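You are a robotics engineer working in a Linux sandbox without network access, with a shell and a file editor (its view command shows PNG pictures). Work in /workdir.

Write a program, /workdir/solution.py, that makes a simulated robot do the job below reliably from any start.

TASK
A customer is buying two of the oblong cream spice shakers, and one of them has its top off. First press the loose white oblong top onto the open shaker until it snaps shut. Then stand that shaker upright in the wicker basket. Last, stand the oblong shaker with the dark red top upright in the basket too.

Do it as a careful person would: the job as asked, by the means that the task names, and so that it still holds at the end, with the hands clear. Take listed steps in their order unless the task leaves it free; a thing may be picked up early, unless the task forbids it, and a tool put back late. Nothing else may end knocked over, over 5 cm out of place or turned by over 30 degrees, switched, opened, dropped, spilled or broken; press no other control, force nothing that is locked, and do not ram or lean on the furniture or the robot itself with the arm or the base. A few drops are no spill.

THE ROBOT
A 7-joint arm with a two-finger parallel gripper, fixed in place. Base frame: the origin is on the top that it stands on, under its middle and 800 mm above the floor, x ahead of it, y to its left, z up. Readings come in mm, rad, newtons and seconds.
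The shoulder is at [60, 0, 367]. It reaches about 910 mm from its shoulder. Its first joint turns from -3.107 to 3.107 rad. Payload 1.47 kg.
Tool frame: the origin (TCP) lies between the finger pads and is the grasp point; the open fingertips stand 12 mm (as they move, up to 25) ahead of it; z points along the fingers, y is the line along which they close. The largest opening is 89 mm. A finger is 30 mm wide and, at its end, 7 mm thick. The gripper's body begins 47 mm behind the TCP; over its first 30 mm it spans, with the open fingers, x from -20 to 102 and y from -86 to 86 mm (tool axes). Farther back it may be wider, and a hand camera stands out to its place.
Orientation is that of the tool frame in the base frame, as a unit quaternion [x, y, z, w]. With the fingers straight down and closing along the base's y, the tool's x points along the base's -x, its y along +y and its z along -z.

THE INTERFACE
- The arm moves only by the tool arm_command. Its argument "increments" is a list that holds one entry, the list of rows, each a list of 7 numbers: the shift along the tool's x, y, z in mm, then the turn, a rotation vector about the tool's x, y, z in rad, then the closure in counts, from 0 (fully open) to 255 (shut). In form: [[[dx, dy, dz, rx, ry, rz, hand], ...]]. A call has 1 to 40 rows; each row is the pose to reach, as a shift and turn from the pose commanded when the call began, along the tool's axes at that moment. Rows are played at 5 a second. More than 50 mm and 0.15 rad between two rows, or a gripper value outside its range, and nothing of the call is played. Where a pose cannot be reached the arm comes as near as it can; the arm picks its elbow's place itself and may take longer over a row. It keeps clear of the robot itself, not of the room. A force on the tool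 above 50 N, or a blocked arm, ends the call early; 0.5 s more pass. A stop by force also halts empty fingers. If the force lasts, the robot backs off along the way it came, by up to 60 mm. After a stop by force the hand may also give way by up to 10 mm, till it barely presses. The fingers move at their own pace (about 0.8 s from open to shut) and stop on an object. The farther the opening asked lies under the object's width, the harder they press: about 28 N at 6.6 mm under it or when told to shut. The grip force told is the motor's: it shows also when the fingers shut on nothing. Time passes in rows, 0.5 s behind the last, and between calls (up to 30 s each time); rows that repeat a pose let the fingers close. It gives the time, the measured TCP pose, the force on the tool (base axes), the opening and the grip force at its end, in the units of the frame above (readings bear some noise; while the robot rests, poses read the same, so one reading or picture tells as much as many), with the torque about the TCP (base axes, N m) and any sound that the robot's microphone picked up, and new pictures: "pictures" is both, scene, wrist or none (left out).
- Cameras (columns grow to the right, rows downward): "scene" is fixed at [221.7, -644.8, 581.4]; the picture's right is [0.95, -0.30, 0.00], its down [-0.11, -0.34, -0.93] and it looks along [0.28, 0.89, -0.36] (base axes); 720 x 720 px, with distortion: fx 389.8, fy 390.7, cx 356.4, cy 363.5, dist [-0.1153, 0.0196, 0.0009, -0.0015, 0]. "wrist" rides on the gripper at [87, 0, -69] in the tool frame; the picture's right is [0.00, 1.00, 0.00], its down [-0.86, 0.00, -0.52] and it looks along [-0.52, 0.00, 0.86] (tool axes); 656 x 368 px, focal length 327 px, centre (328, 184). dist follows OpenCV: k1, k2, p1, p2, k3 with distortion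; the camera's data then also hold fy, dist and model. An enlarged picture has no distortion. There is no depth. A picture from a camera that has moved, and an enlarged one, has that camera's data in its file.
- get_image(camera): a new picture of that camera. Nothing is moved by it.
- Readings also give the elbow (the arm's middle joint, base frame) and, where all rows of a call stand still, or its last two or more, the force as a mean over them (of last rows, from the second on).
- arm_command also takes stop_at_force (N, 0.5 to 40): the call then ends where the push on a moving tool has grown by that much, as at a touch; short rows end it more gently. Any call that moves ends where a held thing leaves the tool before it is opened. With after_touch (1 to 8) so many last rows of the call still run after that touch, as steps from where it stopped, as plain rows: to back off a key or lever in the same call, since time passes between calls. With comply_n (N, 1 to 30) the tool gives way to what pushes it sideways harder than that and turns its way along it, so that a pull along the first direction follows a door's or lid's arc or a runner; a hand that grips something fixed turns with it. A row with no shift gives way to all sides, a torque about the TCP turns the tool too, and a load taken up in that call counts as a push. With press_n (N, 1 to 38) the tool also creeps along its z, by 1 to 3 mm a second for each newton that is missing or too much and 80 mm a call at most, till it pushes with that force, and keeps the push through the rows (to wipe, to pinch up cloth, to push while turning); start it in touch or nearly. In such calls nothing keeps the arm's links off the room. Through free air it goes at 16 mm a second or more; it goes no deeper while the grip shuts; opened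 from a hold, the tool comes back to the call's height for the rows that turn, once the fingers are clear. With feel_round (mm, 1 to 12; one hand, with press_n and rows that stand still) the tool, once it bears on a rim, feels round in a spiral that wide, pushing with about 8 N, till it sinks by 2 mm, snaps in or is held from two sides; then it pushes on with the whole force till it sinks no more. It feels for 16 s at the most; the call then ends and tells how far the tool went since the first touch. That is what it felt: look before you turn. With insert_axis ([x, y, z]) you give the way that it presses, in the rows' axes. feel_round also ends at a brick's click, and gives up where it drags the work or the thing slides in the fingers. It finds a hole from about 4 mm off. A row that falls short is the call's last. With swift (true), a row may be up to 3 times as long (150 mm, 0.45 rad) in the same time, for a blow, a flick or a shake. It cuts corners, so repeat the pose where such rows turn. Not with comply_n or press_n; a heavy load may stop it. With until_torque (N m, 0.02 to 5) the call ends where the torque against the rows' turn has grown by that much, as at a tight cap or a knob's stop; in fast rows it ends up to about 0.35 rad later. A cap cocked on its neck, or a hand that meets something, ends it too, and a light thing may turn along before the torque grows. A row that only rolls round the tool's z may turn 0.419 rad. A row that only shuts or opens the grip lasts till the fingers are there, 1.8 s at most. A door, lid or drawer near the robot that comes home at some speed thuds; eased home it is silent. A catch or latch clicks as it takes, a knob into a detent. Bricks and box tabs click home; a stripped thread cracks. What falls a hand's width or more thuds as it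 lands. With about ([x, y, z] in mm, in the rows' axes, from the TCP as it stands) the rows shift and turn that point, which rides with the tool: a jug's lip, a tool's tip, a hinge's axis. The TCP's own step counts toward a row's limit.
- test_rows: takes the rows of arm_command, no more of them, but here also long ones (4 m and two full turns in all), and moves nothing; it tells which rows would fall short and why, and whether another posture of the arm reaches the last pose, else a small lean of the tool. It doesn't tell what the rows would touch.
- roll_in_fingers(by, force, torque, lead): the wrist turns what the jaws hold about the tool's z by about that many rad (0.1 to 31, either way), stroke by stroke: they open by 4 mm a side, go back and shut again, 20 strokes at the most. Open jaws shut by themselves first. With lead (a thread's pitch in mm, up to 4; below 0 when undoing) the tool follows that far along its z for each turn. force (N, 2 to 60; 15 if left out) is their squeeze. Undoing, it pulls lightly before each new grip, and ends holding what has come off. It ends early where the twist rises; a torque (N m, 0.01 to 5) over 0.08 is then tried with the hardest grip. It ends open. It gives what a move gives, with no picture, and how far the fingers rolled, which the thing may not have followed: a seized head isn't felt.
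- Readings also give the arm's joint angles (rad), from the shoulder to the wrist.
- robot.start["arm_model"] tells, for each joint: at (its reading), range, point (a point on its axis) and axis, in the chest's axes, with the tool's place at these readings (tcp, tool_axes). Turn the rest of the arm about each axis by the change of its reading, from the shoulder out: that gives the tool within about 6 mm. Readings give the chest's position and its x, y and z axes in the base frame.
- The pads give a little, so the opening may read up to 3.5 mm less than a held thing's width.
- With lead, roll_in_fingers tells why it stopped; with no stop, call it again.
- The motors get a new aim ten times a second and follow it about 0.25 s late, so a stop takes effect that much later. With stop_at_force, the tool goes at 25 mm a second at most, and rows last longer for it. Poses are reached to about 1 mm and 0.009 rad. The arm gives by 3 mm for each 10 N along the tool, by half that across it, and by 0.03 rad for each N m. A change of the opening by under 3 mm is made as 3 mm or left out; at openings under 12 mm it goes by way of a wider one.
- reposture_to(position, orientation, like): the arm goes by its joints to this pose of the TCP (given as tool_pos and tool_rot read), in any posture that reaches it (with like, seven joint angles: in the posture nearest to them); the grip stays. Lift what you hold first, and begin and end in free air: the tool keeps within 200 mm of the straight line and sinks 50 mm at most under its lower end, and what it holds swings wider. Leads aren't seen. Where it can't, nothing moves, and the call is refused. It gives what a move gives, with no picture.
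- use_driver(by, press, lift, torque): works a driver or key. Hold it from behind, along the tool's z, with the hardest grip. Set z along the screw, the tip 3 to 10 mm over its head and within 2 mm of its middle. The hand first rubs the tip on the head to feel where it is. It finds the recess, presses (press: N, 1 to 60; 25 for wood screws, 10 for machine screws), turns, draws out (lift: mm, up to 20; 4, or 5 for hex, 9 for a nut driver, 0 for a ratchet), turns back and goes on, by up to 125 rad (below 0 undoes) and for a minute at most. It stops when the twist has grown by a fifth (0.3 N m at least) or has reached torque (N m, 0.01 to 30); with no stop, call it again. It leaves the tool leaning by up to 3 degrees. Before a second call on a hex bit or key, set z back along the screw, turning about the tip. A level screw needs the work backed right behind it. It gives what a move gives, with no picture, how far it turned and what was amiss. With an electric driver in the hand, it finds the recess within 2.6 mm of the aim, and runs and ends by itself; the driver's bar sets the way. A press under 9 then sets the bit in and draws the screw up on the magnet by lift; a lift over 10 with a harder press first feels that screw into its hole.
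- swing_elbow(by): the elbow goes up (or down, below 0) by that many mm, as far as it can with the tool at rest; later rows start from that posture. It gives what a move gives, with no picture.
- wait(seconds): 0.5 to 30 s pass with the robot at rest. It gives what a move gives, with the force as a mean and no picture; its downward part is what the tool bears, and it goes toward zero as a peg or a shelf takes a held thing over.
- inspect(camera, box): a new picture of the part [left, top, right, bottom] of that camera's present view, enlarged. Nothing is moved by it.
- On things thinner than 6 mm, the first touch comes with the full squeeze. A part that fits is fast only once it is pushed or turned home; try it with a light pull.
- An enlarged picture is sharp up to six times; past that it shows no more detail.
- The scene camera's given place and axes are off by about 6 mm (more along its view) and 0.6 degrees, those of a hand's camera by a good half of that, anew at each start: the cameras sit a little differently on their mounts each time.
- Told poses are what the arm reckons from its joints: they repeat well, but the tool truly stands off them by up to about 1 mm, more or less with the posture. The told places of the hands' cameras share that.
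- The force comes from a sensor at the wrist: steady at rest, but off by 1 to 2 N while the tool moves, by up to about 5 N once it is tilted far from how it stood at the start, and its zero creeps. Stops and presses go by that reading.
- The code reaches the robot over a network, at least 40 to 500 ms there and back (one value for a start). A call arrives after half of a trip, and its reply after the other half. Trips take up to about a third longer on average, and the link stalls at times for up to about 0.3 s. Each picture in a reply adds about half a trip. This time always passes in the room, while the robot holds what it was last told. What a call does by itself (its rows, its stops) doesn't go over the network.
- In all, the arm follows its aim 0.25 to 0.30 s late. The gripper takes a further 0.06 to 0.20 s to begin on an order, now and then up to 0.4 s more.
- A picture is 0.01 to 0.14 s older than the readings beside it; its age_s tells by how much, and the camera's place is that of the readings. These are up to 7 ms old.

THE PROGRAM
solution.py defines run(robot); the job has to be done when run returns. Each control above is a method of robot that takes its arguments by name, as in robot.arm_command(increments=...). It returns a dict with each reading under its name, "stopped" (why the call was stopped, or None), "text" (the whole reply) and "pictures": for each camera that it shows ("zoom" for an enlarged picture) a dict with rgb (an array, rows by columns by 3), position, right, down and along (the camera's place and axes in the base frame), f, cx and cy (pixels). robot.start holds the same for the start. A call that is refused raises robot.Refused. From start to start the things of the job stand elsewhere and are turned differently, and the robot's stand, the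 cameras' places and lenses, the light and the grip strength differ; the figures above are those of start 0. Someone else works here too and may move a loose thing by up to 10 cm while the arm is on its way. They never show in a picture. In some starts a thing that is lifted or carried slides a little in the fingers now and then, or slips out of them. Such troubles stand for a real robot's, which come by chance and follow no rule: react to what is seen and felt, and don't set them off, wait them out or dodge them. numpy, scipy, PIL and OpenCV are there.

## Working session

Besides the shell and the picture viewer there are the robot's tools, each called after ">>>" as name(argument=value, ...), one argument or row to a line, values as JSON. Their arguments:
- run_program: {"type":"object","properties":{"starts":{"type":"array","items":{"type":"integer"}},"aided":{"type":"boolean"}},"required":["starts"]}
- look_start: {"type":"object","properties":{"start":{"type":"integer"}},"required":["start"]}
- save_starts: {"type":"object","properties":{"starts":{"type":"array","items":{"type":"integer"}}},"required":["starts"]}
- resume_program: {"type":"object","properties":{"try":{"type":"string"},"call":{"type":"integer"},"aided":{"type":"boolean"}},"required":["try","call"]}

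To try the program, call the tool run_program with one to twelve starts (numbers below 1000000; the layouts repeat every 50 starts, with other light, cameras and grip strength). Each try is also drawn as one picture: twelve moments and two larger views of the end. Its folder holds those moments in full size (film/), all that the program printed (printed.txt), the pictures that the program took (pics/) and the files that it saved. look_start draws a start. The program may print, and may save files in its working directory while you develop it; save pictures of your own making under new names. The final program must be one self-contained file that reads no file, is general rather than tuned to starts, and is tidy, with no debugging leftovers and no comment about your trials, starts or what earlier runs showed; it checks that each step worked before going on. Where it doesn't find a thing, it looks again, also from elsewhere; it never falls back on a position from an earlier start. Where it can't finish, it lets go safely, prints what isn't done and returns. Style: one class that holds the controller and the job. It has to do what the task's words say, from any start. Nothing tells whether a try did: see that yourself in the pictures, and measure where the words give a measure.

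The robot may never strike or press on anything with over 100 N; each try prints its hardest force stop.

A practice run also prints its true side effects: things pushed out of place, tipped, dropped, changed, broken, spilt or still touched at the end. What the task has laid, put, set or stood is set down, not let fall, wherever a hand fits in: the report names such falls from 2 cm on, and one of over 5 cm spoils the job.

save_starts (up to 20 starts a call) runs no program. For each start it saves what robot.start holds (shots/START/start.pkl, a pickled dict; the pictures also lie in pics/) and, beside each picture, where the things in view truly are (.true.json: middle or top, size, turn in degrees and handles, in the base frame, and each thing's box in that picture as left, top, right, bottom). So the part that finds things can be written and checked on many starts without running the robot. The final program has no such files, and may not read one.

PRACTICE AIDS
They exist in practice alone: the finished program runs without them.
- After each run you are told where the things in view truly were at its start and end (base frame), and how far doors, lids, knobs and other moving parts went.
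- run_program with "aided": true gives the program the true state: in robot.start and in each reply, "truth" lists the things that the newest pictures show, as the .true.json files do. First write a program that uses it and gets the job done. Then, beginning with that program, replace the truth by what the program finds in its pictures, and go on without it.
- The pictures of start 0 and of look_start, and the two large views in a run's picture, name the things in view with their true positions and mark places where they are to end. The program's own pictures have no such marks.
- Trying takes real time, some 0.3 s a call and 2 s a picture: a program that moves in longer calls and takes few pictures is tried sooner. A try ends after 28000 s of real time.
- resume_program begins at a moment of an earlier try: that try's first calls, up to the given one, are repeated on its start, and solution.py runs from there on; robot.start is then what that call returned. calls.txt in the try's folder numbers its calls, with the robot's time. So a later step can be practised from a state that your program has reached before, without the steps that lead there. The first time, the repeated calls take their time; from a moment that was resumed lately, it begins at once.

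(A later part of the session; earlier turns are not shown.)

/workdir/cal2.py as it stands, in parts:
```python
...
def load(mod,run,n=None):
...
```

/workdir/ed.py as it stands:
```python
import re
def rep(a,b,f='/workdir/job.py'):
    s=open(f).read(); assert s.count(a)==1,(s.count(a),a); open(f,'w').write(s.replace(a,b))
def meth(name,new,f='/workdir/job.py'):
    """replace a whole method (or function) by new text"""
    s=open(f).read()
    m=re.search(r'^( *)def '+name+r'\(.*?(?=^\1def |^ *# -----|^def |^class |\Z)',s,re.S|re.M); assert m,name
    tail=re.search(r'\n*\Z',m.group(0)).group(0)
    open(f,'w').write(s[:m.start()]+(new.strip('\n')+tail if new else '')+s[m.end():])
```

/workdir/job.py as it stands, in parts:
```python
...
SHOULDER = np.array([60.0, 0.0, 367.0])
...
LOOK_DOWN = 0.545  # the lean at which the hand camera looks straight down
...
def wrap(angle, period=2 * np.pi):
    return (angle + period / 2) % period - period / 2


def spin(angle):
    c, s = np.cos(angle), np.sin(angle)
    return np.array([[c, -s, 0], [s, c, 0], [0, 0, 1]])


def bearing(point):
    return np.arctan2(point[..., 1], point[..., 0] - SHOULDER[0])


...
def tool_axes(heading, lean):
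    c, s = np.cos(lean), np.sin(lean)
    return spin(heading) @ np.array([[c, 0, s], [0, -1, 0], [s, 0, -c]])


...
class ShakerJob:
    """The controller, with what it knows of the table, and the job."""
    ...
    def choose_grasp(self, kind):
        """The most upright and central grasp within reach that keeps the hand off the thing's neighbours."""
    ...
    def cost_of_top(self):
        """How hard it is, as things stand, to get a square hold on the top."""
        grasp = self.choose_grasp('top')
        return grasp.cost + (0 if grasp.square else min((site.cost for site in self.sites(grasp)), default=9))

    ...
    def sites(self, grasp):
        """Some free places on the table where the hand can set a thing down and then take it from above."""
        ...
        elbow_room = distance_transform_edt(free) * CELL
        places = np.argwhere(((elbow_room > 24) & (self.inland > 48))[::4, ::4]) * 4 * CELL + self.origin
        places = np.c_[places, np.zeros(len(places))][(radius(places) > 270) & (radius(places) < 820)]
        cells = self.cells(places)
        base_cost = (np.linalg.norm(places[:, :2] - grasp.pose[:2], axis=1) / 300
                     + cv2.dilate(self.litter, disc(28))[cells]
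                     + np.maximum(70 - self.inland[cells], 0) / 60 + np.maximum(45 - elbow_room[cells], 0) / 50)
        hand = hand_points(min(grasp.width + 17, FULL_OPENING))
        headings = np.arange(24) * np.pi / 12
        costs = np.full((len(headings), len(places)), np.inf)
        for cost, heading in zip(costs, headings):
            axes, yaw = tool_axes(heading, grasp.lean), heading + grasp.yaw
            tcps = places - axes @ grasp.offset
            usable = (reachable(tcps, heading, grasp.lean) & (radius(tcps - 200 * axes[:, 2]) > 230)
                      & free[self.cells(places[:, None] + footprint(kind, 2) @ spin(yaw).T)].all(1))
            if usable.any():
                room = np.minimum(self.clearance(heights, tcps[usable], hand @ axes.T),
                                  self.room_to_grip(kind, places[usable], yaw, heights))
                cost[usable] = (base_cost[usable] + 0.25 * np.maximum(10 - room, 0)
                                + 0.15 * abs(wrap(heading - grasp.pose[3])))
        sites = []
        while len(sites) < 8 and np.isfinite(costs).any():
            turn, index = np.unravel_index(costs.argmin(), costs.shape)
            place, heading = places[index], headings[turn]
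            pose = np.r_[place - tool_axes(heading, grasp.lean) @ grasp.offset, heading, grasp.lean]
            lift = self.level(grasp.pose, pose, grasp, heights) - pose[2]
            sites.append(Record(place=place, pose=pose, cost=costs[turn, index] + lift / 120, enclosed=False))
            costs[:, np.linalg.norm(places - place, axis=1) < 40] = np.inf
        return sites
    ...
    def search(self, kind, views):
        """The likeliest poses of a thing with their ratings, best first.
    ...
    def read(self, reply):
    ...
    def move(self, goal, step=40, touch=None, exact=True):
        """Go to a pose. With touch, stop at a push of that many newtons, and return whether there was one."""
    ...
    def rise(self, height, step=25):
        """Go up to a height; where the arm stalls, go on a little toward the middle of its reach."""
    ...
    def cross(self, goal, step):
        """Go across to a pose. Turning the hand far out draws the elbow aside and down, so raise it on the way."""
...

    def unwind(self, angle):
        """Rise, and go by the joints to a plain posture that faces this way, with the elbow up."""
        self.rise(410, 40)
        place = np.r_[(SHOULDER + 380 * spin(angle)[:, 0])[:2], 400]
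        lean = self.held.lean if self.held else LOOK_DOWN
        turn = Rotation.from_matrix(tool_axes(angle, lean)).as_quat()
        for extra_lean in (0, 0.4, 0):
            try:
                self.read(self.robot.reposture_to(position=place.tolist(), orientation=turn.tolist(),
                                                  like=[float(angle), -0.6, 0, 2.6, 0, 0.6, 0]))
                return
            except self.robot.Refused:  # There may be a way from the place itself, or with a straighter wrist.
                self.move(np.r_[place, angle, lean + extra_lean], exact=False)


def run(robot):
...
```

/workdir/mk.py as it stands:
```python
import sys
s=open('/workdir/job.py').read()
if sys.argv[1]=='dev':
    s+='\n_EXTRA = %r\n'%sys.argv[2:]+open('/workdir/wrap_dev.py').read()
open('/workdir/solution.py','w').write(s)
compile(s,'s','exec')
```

```bash
cd /workdir && python3 - <<'EOF'
from ed import *
rep("place = np.r_[(SHOULDER + 380 * spin(angle)[:, 0])[:2], 400]","place = np.r_[(SHOULDER + 450 * spin(angle)[:, 0])[:2], 400]")
rep("like=[float(angle), -0.6, 0, 2.6, 0, 0.6, 0]","like=[float(angle), -0.45, 0, 2.5, 0, 0.6, 0]")
EOF
cat > probe.py <<'EOF'

def run(robot):
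    job = ShakerJob(robot)
    job.closure = 255 * (1 - 27 / 89)
    np.set_printoptions(suppress=True)
    def show(t): print(t, job.pose.round(2), job.joints, job.elbow, job.width)
    job.held = Record(lean=0.87, width=39.2, kind='open')
    show('start')
    job.unwind(bearing(job.tcp)); show('unwound')
    job.cross(np.array([753.4, 88.8, 400, 5.5 - 2 * np.pi, 0.87]), 25); show('crossed')
    job.move([753.4, 88.8, 75.1, 5.5, 0.87], 25); show('down')
    job.rise(410)
    for a in (-1.05, -0.7, -0.35, 0.5, 1.2):
        job.unwind(a); show('unwound %s' % a)
EOF
cat job.py probe.py > solution.py
```

```text
(no output)
```

>>> resume_program(
  try="runs/038_start272",
  call=87,
)

```text
start 272: the program crashed; ended at 171 s after 15 calls; force stops 0; side effects: shaker is still touched; picture: runs/046_start272/film.png
truly, at the start (base frame, mm): paprika-labeled shaker middle [860.0, -107.0, 30.0], turned 26.0 degrees; wicker basket middle [580.0, -36.0, 41.0], turned -109.0 degrees; pepper-labeled shaker middle [270.0, 20.0, 30.0], turned -90.0 degrees; pepper-labeled shaker top middle [270.0, 20.0, 59.0], turned -90.0 degrees; pepper-labeled shaker flap middle [270.0, -4.0, 65.0], turned to -0.0 degrees (shut 0.0, open 120.0); coin middle [455.0, 160.0, 1.0], turned -20.0 degrees; spray bottle trigger middle [314.0, 386.0, 225.0], turned to -0.0 degrees (shut 0.0, open 20.0); coin middle [500.0, 160.0, 1.0], turned -90.0 degrees; sponge middle [360.0, 180.0, 16.0]; scale power switch middle [598.0, 164.0, 22.0], slid to 0.0 (shut 0.0, open 8.0); rubber stamp middle [460.0, 270.0, 39.0], turned 0.0 degrees; spray bottle middle [320.0, 350.0, 135.0], turned -80.0 degrees; marker cap middle [449.0, 339.0, 10.0], turned 8.0 degrees; kitchen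 scale tare button middle [720.0, 164.0, 19.0], slid to -0.0 (shut 0.0, open 2.0); kitchen scale middle [665.0, 250.0, 9.0], turned 0.0 degrees
truly, at the end (base frame, mm): paprika-labeled shaker middle [740.0, 84.0, 159.0], turned -42.0 degrees; wicker basket middle [580.0, -36.0, 41.0], turned -109.0 degrees; pepper-labeled shaker middle [270.0, 20.0, 30.0], turned -90.0 degrees; paprika-labeled shaker top middle [840.0, 20.0, 8.0], turned -90.0 degrees; paprika-labeled shaker flap middle [840.0, 1.0, 14.0], turned to -0.0 degrees (shut 0.0, open 120.0); salt-labeled shaker flap middle [916.0, 170.0, 65.0], turned to -0.0 degrees (shut 0.0, open 120.0); salt-labeled shaker top middle [915.0, 190.0, 59.0], turned -86.0 degrees; kitchen scale middle [665.0, 250.0, 9.0], turned 0.0 degrees; salt-labeled shaker middle [915.0, 190.0, 30.0], turned -86.0 degrees; coin middle [500.0, 160.0, 1.0], turned -90.0 degrees; dial middle [820.0, 390.0, 48.0], turned to 0.0 degrees (shut 0.0, open 355.0); coin middle [455.0, 160.0, 1.0], turned -20.0 degrees; kitchen timer middle [820.0, 390.0, 17.0], turned 0.0 degrees; rubber stamp middle [460.0, 270.0, 39.0], turned 0.0 degrees; serving bowl middle [1065.0, 210.0, 30.0], turned -90.0 degrees; custard bowl lid middle [960.0, 356.0, 6.0], turned 0.0 degrees
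truly, parts that move: pepper-labeled shaker flap turns from 0 (shut) to 120 (open) degrees: -0 at the start, -0 to -0 on the way, -0 at the end; spray bottle trigger turns from 0 (shut) to 20 (open) degrees: -0 at the start, -0 to -0 on the way, -0 at the end; scale power switch slides from 0 (shut) to 8 (open) mm: 0 at the start, 0 to 0 on the way, 0 at the end; kitchen scale tare button slides from 0 (shut) to 2 (open) mm: -0 at the start, -0 to -0 on the way, -0 at the end; salt-labeled shaker flap turns from 0 (shut) to 120 (open) degrees: -0 at the start, -0 to -0 on the way, -0 at the end; paprika-labeled shaker flap turns from 0 (shut) to 120 (open) degrees: -0 at the start, -0 to -0 on the way, -0 at the end; dial turns from 0 (shut) to 355 (open) degrees: 0 at the start, 0 to 0 on the way, 0 at the end
start [773.6   56.3  331.5   -0.51   0.88] [0.134, 1.162, 0.81, 0.55, 1.616, -1.169, -1.943] [336.   75.7 450. ] 38.4
unwound [509.2   35.4  399.9    0.09   0.87] [-1.876, 0.541, 2.405, 2.405, 1.845, -0.644, -1.866] [  58.  -122.8  638. ] 38.4
crossed [714.3   79.1  399.5   -0.64   0.87] [-2.601, -0.995, 2.552, 0.562, 2.918, -1.133, -2.124] [306.  114.  489.9] 38.4
Traceback (most recent call last):
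  File "solution.py", line 1091, in run
    job.move([753.4, 88.8, 75.1, 5.5, 0.87], 25); show('down')
    ~~~~~~~~^^^^^^^^^^^^^^^^^^^^^^^^^^^^^^^^^^^^
  File "solution.py", line 1004, in move
    raise RuntimeError('the arm fell short of its goal')
RuntimeError: the arm fell short of its goal
```

```bash
cd /workdir && cat > probe.py <<'EOF'

def run(robot):
    job = ShakerJob(robot)
    job.closure = 255 * (1 - 27 / 89)
    np.set_printoptions(suppress=True, precision=2)
    m = MODEL
    def show(t): print(t, job.pose.round(2), job.joints, job.elbow, job.width)
    def fk(q):
        tcp, turn = np.array(m['tcp'], float), Rotation.from_matrix(np.array(m['tool_axes']).T)
        for point, axis, at, angle in list(zip(m['point'], m['axis'], m['at'], q))[::-1]:
            r = Rotation.from_rotvec(np.array(axis) * (angle - at))
            tcp, turn = r.apply(tcp - point) + point, r * turn
        return tcp + [0, 0, 367], turn
    job.held = Record(lean=0.87, width=39.2, kind='open')
    show('start')
    job.rise(410)
    a = bearing(job.tcp)
    q0, q1 = np.array(job.joints), np.array([a, -0.45, 0, 2.5, 0, 0.3, 0])
    for s in np.arange(0, 9) / 8:
        p, t = fk(q0 + s * (q1 - q0)); print(s, p.round(), t.as_matrix()[:, 2], t.as_matrix()[:, 0])
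    for s in np.arange(1, 5) / 4:
        q = q0 + s * (q1 - q0)
        p, t = fk(q)
        try:
            job.read(robot.reposture_to(position=p.tolist(), orientation=t.as_quat().tolist(), like=q.tolist())); show('ok %s' % q)
        except robot.Refused as e:
            print('refused', q, e)
EOF
python3 - <<'EOF'
import pickle
m=pickle.load(open('/workdir/shots/0/start.pkl','rb'))['arm_model']
open('/workdir/solution.py','w').write(open('/workdir/job.py').read()+'\nMODEL=%r\n'%m+open('/workdir/probe.py').read())
EOF
```

```text
(no output)
```

>>> resume_program(
  try="runs/038_start272",
  call=87,
)

```text
start 272: the program ran to its end; ended at 160 s after 9 calls; force stops 0; side effects: shaker is still touched; picture: runs/047_start272/film.png
truly, at the start (base frame, mm): paprika-labeled shaker middle [860.0, -107.0, 30.0], turned 26.0 degrees; wicker basket middle [580.0, -36.0, 41.0], turned -109.0 degrees; pepper-labeled shaker middle [270.0, 20.0, 30.0], turned -90.0 degrees; pepper-labeled shaker top middle [270.0, 20.0, 59.0], turned -90.0 degrees; pepper-labeled shaker flap middle [270.0, -4.0, 65.0], turned to -0.0 degrees (shut 0.0, open 120.0); coin middle [455.0, 160.0, 1.0], turned -20.0 degrees; spray bottle trigger middle [314.0, 386.0, 225.0], turned to -0.0 degrees (shut 0.0, open 20.0); coin middle [500.0, 160.0, 1.0], turned -90.0 degrees; sponge middle [360.0, 180.0, 16.0]; scale power switch middle [598.0, 164.0, 22.0], slid to 0.0 (shut 0.0, open 8.0); rubber stamp middle [460.0, 270.0, 39.0], turned 0.0 degrees; spray bottle middle [320.0, 350.0, 135.0], turned -80.0 degrees; marker cap middle [449.0, 339.0, 10.0], turned 8.0 degrees; kitchen scale tare button middle [720.0, 164.0, 19.0], slid to -0.0 (shut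 0.0, open 2.0); kitchen scale middle [665.0, 250.0, 9.0], turned 0.0 degrees
truly, at the end (base frame, mm): paprika-labeled shaker middle [761.0, 52.0, 361.0], turned -29.0 degrees; wicker basket middle [580.0, -36.0, 41.0], turned -109.0 degrees; pepper-labeled shaker middle [270.0, 20.0, 30.0], turned -90.0 degrees; salt-labeled shaker flap middle [916.0, 170.0, 65.0], turned to -0.0 degrees (shut 0.0, open 120.0); paprika-labeled shaker flap middle [840.0, 1.0, 14.0], turned to -0.0 degrees (shut 0.0, open 120.0); kitchen scale tare button middle [720.0, 164.0, 19.0], slid to -0.0 (shut 0.0, open 2.0); paprika-labeled shaker top middle [840.0, 20.0, 8.0], turned -90.0 degrees; salt-labeled shaker top middle [915.0, 190.0, 59.0], turned -86.0 degrees; salt-labeled shaker middle [915.0, 190.0, 30.0], turned -86.0 degrees; kitchen scale middle [665.0, 250.0, 9.0], turned 0.0 degrees
truly, parts that move: pepper-labeled shaker flap turns from 0 (shut) to 120 (open) degrees: -0 at the start, -0 to -0 on the way, -0 at the end; spray bottle trigger turns from 0 (shut) to 20 (open) degrees: -0 at the start, -0 to -0 on the way, -0 at the end; scale power switch slides from 0 (shut) to 8 (open) mm: 0 at the start, 0 to 0 on the way, 0 at the end; kitchen scale tare button slides from 0 (shut) to 2 (open) mm: -0 at the start, -0 to -0 on the way, -0 at the end; salt-labeled shaker flap turns from 0 (shut) to 120 (open) degrees: -0 at the start, -0 to -0 on the way, -0 at the end; paprika-labeled shaker flap turns from 0 (shut) to 120 (open) degrees: -0 at the start, -0 to -0 on the way, -0 at the end; dial turns from 0 (shut) to 355 (open) degrees: 0 at the start, 0 to 0 on the way, 0 at the end
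start [773.6   56.3  331.5   -0.51   0.88] [0.134, 1.162, 0.81, 0.55, 1.616, -1.169, -1.943] [336.   75.7 450. ] 38.4
0.0 [759.  53. 392.] [ 0.68 -0.37 -0.63] [ 0.55 -0.31  0.77]
0.125 [790.  80. 513.] [ 0.89 -0.34 -0.31] [ 0.27 -0.18  0.95]
0.25 [793. 122. 616.] [ 0.98 -0.2  -0.05] [ 0.03 -0.07  1.  ]
0.375 [775. 167. 680.] [1.   0.   0.09] [-0.09  0.02  1.  ]
0.5 [748. 196. 696.] [0.98 0.18 0.07] [-0.09  0.09  0.99]
0.625 [716. 196. 670.] [ 0.96  0.27 -0.07] [0.03 0.16 0.99]
0.75 [677. 162. 612.] [ 0.93  0.26 -0.28] [0.23 0.2  0.95]
0.875 [623. 103. 535.] [ 0.85  0.17 -0.5 ] [0.48 0.17 0.86]
1.0 [547.  37. 445.] [ 0.71  0.05 -0.7 ] [0.7  0.05 0.71]
refused [ 0.12  0.71  0.66  0.99  1.21 -0.86 -1.54] it found no way there; nothing moved
refused [ 0.11  0.32  0.44  1.49  0.81 -0.47 -1.02] it found no way there; nothing moved
refused [ 0.09 -0.06  0.22  2.    0.4  -0.09 -0.51] it found no way there; nothing moved
refused [ 0.08 -0.45  0.    2.5   0.    0.3   0.  ] it found no way there; nothing moved
```

```bash
cd /workdir && python3 - <<'EOF'
import re,glob,pickle,numpy as np
for d in sorted(glob.glob('runs/0[2-4]*_start*')):
    try: L=open(d+'/log.txt').read().splitlines()
    except: continue
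    for i,l in enumerate(L):
        m=re.search(r'= pick \{kind=(\w+), pose=\[(.*?)\], lean=([\d.]+)',l)
        if m and 0.55<float(m[3])<0.95:
            n=int(l.split()[0]); site=[k for k in L[i+1:i+4] if '= choose_site' in k]
            vs=[f for f in sorted(glob.glob(d+'/v*.pkl'))]
            qb=[f for f in vs if int(f[-7:-4])<=n][-1]; qa=[f for f in vs if int(f[-7:-4])>n][:1]
            q=lambda f: pickle.load(open(f,'rb')).get('q',[0]*7)[4:6]
            print(d[5:],m[1],m[2],'->',re.search(r'pose=\[(.*?)\]',site[0])[1] if site else '',q(qb),[q(f) for f in qa])
EOF
```

```text
020_start100 open 893.2 98.6 62.9 0.56 0.92 -> 742.2 -93.3 62.5 0.52 0.92 [0.25, -0.002] [[0.623, 0.093]]
020_start101 open 874.2 -88.2 61.5 -0.02 0.57 -> 723.6 -222.9 61.6 0.00 0.57 [0.052, 0.257] [[0.112, 0.045]]
028_start107 open 891.2 -149.5 64.3 -0.16 0.83 -> 749.5 5.69 64.8 6.02 0.83 [0.075, -0.063] [[0.182, 0.044]]
028_start112 open 856.6 -90.7 61.5 -0.67 0.57 -> 753.8 -109.1 61.3 5.50 0.57 [0.059, 0.482] [[-0.08, 0.054]]
028_start115 open 880.2 -112.6 61.3 0.16 0.70 -> 762.0 -0.78 61.3 0.26 0.70 [0.024, 0.185] [[0.173, 0.054]]
030_start157 open 884.2 -97.7 68.6 -0.14 0.65 -> 748.1 7.1 68.1 6.02 0.65 [0.072, 0.194] [[0.028, 0.052]]
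030_start168 open 876.5 -82.9 68.6 0.32 0.65 -> 715.2 -116.4 68.7 0.26 0.65 [-0.009, 0.323] [[0.211, 0.016]]
033_start207 open 891.5 -149.2 64.3 -0.16 0.83 -> 748.0 3.42 64.0 6.02 0.83 [0.073, -0.068] [[0.171, 0.056]]
033_start215 open 879.6 -111.6 61.4 0.16 0.65 -> 762.0 -1.26 61.9 0.26 0.65 [0.023, 0.258] [[0.134, 0.058]]
033_start229 open 875.8 -97.0 61.5 -0.43 0.61 -> 754.5 -95.7 61.4 5.76 0.61 [0.056, 0.321] [[-0.044, 0.052]]
036_start272 open 900.7 -75.2 62.1 0.13 0.87 -> 759.2 69.5 61.8 5.50 0.87 [0.435, -0.049] [[0.134, 0.667]]
038_start257 open 892.0 -149.5 63.6 -0.16 0.87 -> 748.7 4.88 63.5 6.02 0.87 [0.065, -0.133] [[0.234, 0.061]]
038_start265 open 880.4 -111.5 61.3 0.16 0.70 -> 761.4 -0.80 61.4 0.26 0.70 [0.028, 0.188] [[0.183, 0.051]]
038_start272 open 891.9 -55.3 60.9 0.41 0.87 -> 753.4 88.8 61.1 5.50 0.87 [0.866, 0.255] []
038_start279 open 876.7 -95.8 61.5 -0.42 0.61 -> 754.3 -93.8 61.6 5.76 0.61 [0.045, 0.314] [[-0.4, 0.068]]
038_start285 open 878.8 -109.3 61.3 -0.50 0.70 -> 728.1 -111.7 61.4 5.76 0.70 [0.079, 0.227] [[-0.949, 0.11]]
044_start157 open 861.0 -227.9 61.3 -0.20 0.70 -> 763.8 43.2 61.9 6.02 0.70 [0.302, 0.134] [[0.358, 0.082]]
044_start165 open 880.7 -112.9 61.3 0.16 0.70 -> 761.6 1.46 61.4 0.26 0.70 [0.473, 0.22] [[0.574, 0.094]]
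```

```bash
cd /workdir && python3 - <<'EOF'
import pickle,numpy as np, job as S
np.set_printoptions(suppress=True,precision=2)
j=S.ShakerJob.__new__(S.ShakerJob); vars(j).update(pickle.load(open('runs/038_start272/state60.pkl','rb')))
g=j.choose_grasp('open'); print(g.pose)
stood=j.things['open']
def show():
    for s in j.sites(g):
        j.things['open']=np.r_[s.place,s.pose[3]+g.yaw]; c=j.cost_of_top(); j.things['open']=stood
        print(s.pose,round(s.cost,2),round(c,2))
show()
src=open('job.py').read().replace("+ 0.15 * abs(wrap(heading - grasp.pose[3])))","+ (0.15 + 3 * grasp.lean ** 3) * abs(wrap(heading - grasp.pose[3])))")
ns={}; exec(src,ns); j.__class__=ns['ShakerJob']; print(); show()
EOF
```

```text
[891.45 -54.69  60.93   0.41   0.87]
[761.98  49.12  60.93   5.24   0.87] 1.01 2.9
[753.51  88.75  60.93   5.5    0.87] 1.14 2.69
[457.14  85.98  60.93   0.52   0.87] 2.33 2.83
[513.14 205.98  60.93   0.52   0.87] 1.92 2.69
[409.14 -98.02  60.93   0.52   0.87] 2.45 2.69
[425.51  61.5   60.93   0.79   0.87] 2.45 2.83
[409.51  -2.5   60.93   0.79   0.87] 2.47 2.83
[488.83 111.13  60.93   0.     0.87] 2.48 2.77

[457.14  85.98  60.93   0.52   0.87] 2.57 2.86
[513.14 205.98  60.93   0.52   0.87] 2.15 2.69
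[409.14 -98.02  60.93   0.52   0.87] 2.68 2.69
[481.14 117.98  60.93   0.52   0.87] 2.93 2.77
[433.14  53.98  60.93   0.52   0.87] 2.95 2.86
[417.14  -2.02  60.93   0.52   0.87] 3.05 2.86
[ 345.14 -106.02   60.93    0.52    0.87] 3.09 2.69
[609.14 421.98  60.93   0.52   0.87] 2.64 2.69
```

```bash
cd /workdir && python3 - <<'EOF'
from ed import *
rep("""                cost[usable] = (base_cost[usable] + 0.25 * np.maximum(10 - room, 0)
                                + 0.15 * abs(wrap(heading - grasp.pose[3])))
""","""                cost[usable] = (base_cost[usable] + 0.25 * np.maximum(10 - room, 0)
                                + turn_cost * abs(wrap(heading - grasp.pose[3])))
""")
rep("""        headings = np.arange(24) * np.pi / 12
""","""        headings = np.arange(24) * np.pi / 12
        turn_cost = 2.0 if grasp.lean > 0.6 else 0.15  # to turn a leaning hand, the whole arm has to swing aside
""")
meth('unwind','''    def unwind(self, angle):
        """Rise, and go by the joints to a plain posture that faces this way, with the elbow up."""
        self.rise(410, 40)
        ahead, lean = spin(angle)[:2, 0], self.held.lean if self.held else LOOK_DOWN
        plain = np.r_[SHOULDER[:2] + 450 * ahead, 400, angle, lean]
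        straight_wrist = plain + np.r_[-70 * ahead, 0, 0, 0.4]
        turn = Rotation.from_matrix(tool_axes(angle, lean)).as_quat()
        for fallback in (straight_wrist, plain):
            try:
                self.read(self.robot.reposture_to(position=plain[:3].tolist(), orientation=turn.tolist(),
                                                  like=[float(angle), -0.45, 0, 2.5, 0, 0.6, 0]))
                return
            except self.robot.Refused:
                self.move(fallback, exact=False)
''')
EOF
cat > probe.py <<'EOF'

def run(robot):
    job = ShakerJob(robot)
    job.closure = 255 * (1 - 27 / 89)
    np.set_printoptions(suppress=True)
    def show(t): print(t, job.pose.round(2), job.joints, job.elbow, job.width)
    job.held = Record(lean=0.87, width=39.2, kind='open')
    show('start')
    job.unwind(bearing(job.tcp)); show('unwound')
    job.unwind(bearing(job.tcp)); show('unwound')
    for a in (-0.5, -1.05, -0.35, 0.5, 1.2):
        job.unwind(a); show('unwound %s' % a)
EOF
cat job.py probe.py > solution.py; tail -22 job.py
```

```text
            aside = (self.elbow - SHOULDER) @ spin(bearing(self.tcp - WRIST * self.tool[:, 2]))[:, 1]
            if abs(aside) > 100 and self.elbow[2] < 400:
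                self.read(self.robot.swing_elbow(by=80))

    def unwind(self, angle):
        """Rise, and go by the joints to a plain posture that faces this way, with the elbow up."""
        self.rise(410, 40)
        ahead, lean = spin(angle)[:2, 0], self.held.lean if self.held else LOOK_DOWN
        plain = np.r_[SHOULDER[:2] + 450 * ahead, 400, angle, lean]
        straight_wrist = plain + np.r_[-70 * ahead, 0, 0, 0.4]
        turn = Rotation.from_matrix(tool_axes(angle, lean)).as_quat()
        for fallback in (straight_wrist, plain):
            try:
                self.read(self.robot.reposture_to(position=plain[:3].tolist(), orientation=turn.tolist(),
                                                  like=[float(angle), -0.45, 0, 2.5, 0, 0.6, 0]))
                return
            except self.robot.Refused:
                self.move(fallback, exact=False)


def run(robot):
    ShakerJob(robot).run()
```

>>> resume_program(
  try="runs/038_start272",
  call=87,
)

```text
start 272: the program ran to its end; ended at 179 s after 20 calls; force stops 0; side effects: shaker is still touched; picture: runs/048_start272/film.png
truly, at the start (base frame, mm): paprika-labeled shaker middle [860.0, -107.0, 30.0], turned 26.0 degrees; wicker basket middle [580.0, -36.0, 41.0], turned -109.0 degrees; pepper-labeled shaker middle [270.0, 20.0, 30.0], turned -90.0 degrees; pepper-labeled shaker top middle [270.0, 20.0, 59.0], turned -90.0 degrees; pepper-labeled shaker flap middle [270.0, -4.0, 65.0], turned to -0.0 degrees (shut 0.0, open 120.0); coin middle [455.0, 160.0, 1.0], turned -20.0 degrees; spray bottle trigger middle [314.0, 386.0, 225.0], turned to -0.0 degrees (shut 0.0, open 20.0); coin middle [500.0, 160.0, 1.0], turned -90.0 degrees; sponge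 middle [360.0, 180.0, 16.0]; scale power switch middle [598.0, 164.0, 22.0], slid to 0.0 (shut 0.0, open 8.0); rubber stamp middle [460.0, 270.0, 39.0], turned 0.0 degrees; spray bottle middle [320.0, 350.0, 135.0], turned -80.0 degrees; marker cap middle [449.0, 339.0, 10.0], turned 8.0 degrees; kitchen scale tare button middle [720.0, 164.0, 19.0], slid to -0.0 (shut 0.0, open 2.0); kitchen scale middle [665.0, 250.0, 9.0], turned 0.0 degrees
truly, at the end (base frame, mm): paprika-labeled shaker middle [223.0, 421.0, 369.0], turned 69.0 degrees; wicker basket middle [580.0, -36.0, 41.0], turned -109.0 degrees; pepper-labeled shaker middle [270.0, 20.0, 30.0], turned -90.0 degrees; spray bottle trigger middle [314.0, 386.0, 225.0], turned to -0.0 degrees (shut 0.0, open 20.0); spray bottle middle [320.0, 350.0, 135.0], turned -80.0 degrees; paper bag middle [250.0, 570.0, 98.0]; price card middle [195.0, 435.0, 0.0], turned 0.0 degrees; ink pad middle [190.0, 310.0, 7.0], turned -90.0 degrees; marker pen middle [442.0, 390.0, 9.0], turned 8.0 degrees
truly, parts that move: pepper-labeled shaker flap turns from 0 (shut) to 120 (open) degrees: -0 at the start, -0 to -0 on the way, -0 at the end; spray bottle trigger turns from 0 (shut) to 20 (open) degrees: -0 at the start, -0 to -0 on the way, -0 at the end; scale power switch slides from 0 (shut) to 8 (open) mm: 0 at the start, 0 to 0 on the way, 0 at the end; kitchen scale tare button slides from 0 (shut) to 2 (open) mm: -0 at the start, -0 to -0 on the way, -0 at the end; salt-labeled shaker flap turns from 0 (shut) to 120 (open) degrees: -0 at the start, -0 to -0 on the way, -0 at the end; paprika-labeled shaker flap turns from 0 (shut) to 120 (open) degrees: -0 at the start, -0 to -0 on the way, -0 at the end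; dial turns from 0 (shut) to 355 (open) degrees: 0 at the start, 0 to 0 on the way, 0 at the end
start [773.6   56.3  331.5   -0.51   0.88] [0.134, 1.162, 0.81, 0.55, 1.616, -1.169, -1.943] [336.   75.7 450. ] 38.4
unwound [508.6   35.6  399.9    0.08   0.87] [0.232, -0.552, -0.237, 2.74, -0.513, 0.082, 0.386] [-44.  -37.  643.1] 38.4
unwound [508.5   35.8  400.2    0.08   0.87] [0.229, -0.553, -0.234, 2.742, -0.511, 0.08, 0.384] [-44.9 -36.8 642.9] 38.4
unwound -0.5 [ 455.5  -215.5   399.8    -0.5     0.87] [-0.358, -0.55, -0.227, 2.742, -0.508, 0.075, 0.382] [-46.2  27.  644. ] 38.4
unwound -1.05 [ 283.7  -389.9   399.9    -1.05    0.87] [-0.897, -0.555, -0.234, 2.742, -0.478, 0.087, 0.353] [-19.   78.9 643. ] 38.4
unwound -0.35 [ 483.   -153.5   399.6    -0.35    0.87] [-0.487, -0.55, 0.222, 2.742, 0.483, 0.077, -0.356] [-31.   61.  644.1] 38.4
unwound 0.5 [454.9  216.4  399.8    0.5    0.87] [0.394, -0.55, 0.166, 2.749, 0.337, 0.073, -0.243] [-43.9 -34.2 643.9] 38.4
unwound 1.2 [221.7  419.3  400.6    1.2    0.87] [1.061, -0.557, 0.218, 2.744, 0.452, 0.086, -0.337] [ -4.  -90.9 643.1] 38.4
```

```bash
cd /workdir && cat runs/0[2-4]*/printed.txt | grep "Trouble" | cut -c1-70 | sort | uniq -c | sort -rn | head -20; python3 mk.py dev
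```

```text
     14 Trouble: the open shaker is out of reach
     13 Trouble: the white top slipped out of the fingers
      8 Trouble: the arm fell short of its goal
      8 Trouble: row 1 steps farther than a row can; nothing moved
      8 Trouble: missed the open shaker
      7 Trouble: the white top is not in sight
      7 Trouble: the open shaker is not in sight
      6 Trouble: the open shaker is not where it was
      4 Trouble: no square hold on the white top
      2 Trouble: the top does not sink onto the rim
      2 Trouble: the top did not snap shut
      1 Trouble: the arm was stopped: stopped in row 1: the arm was blocked (f
      1 Trouble: missed the white top
```

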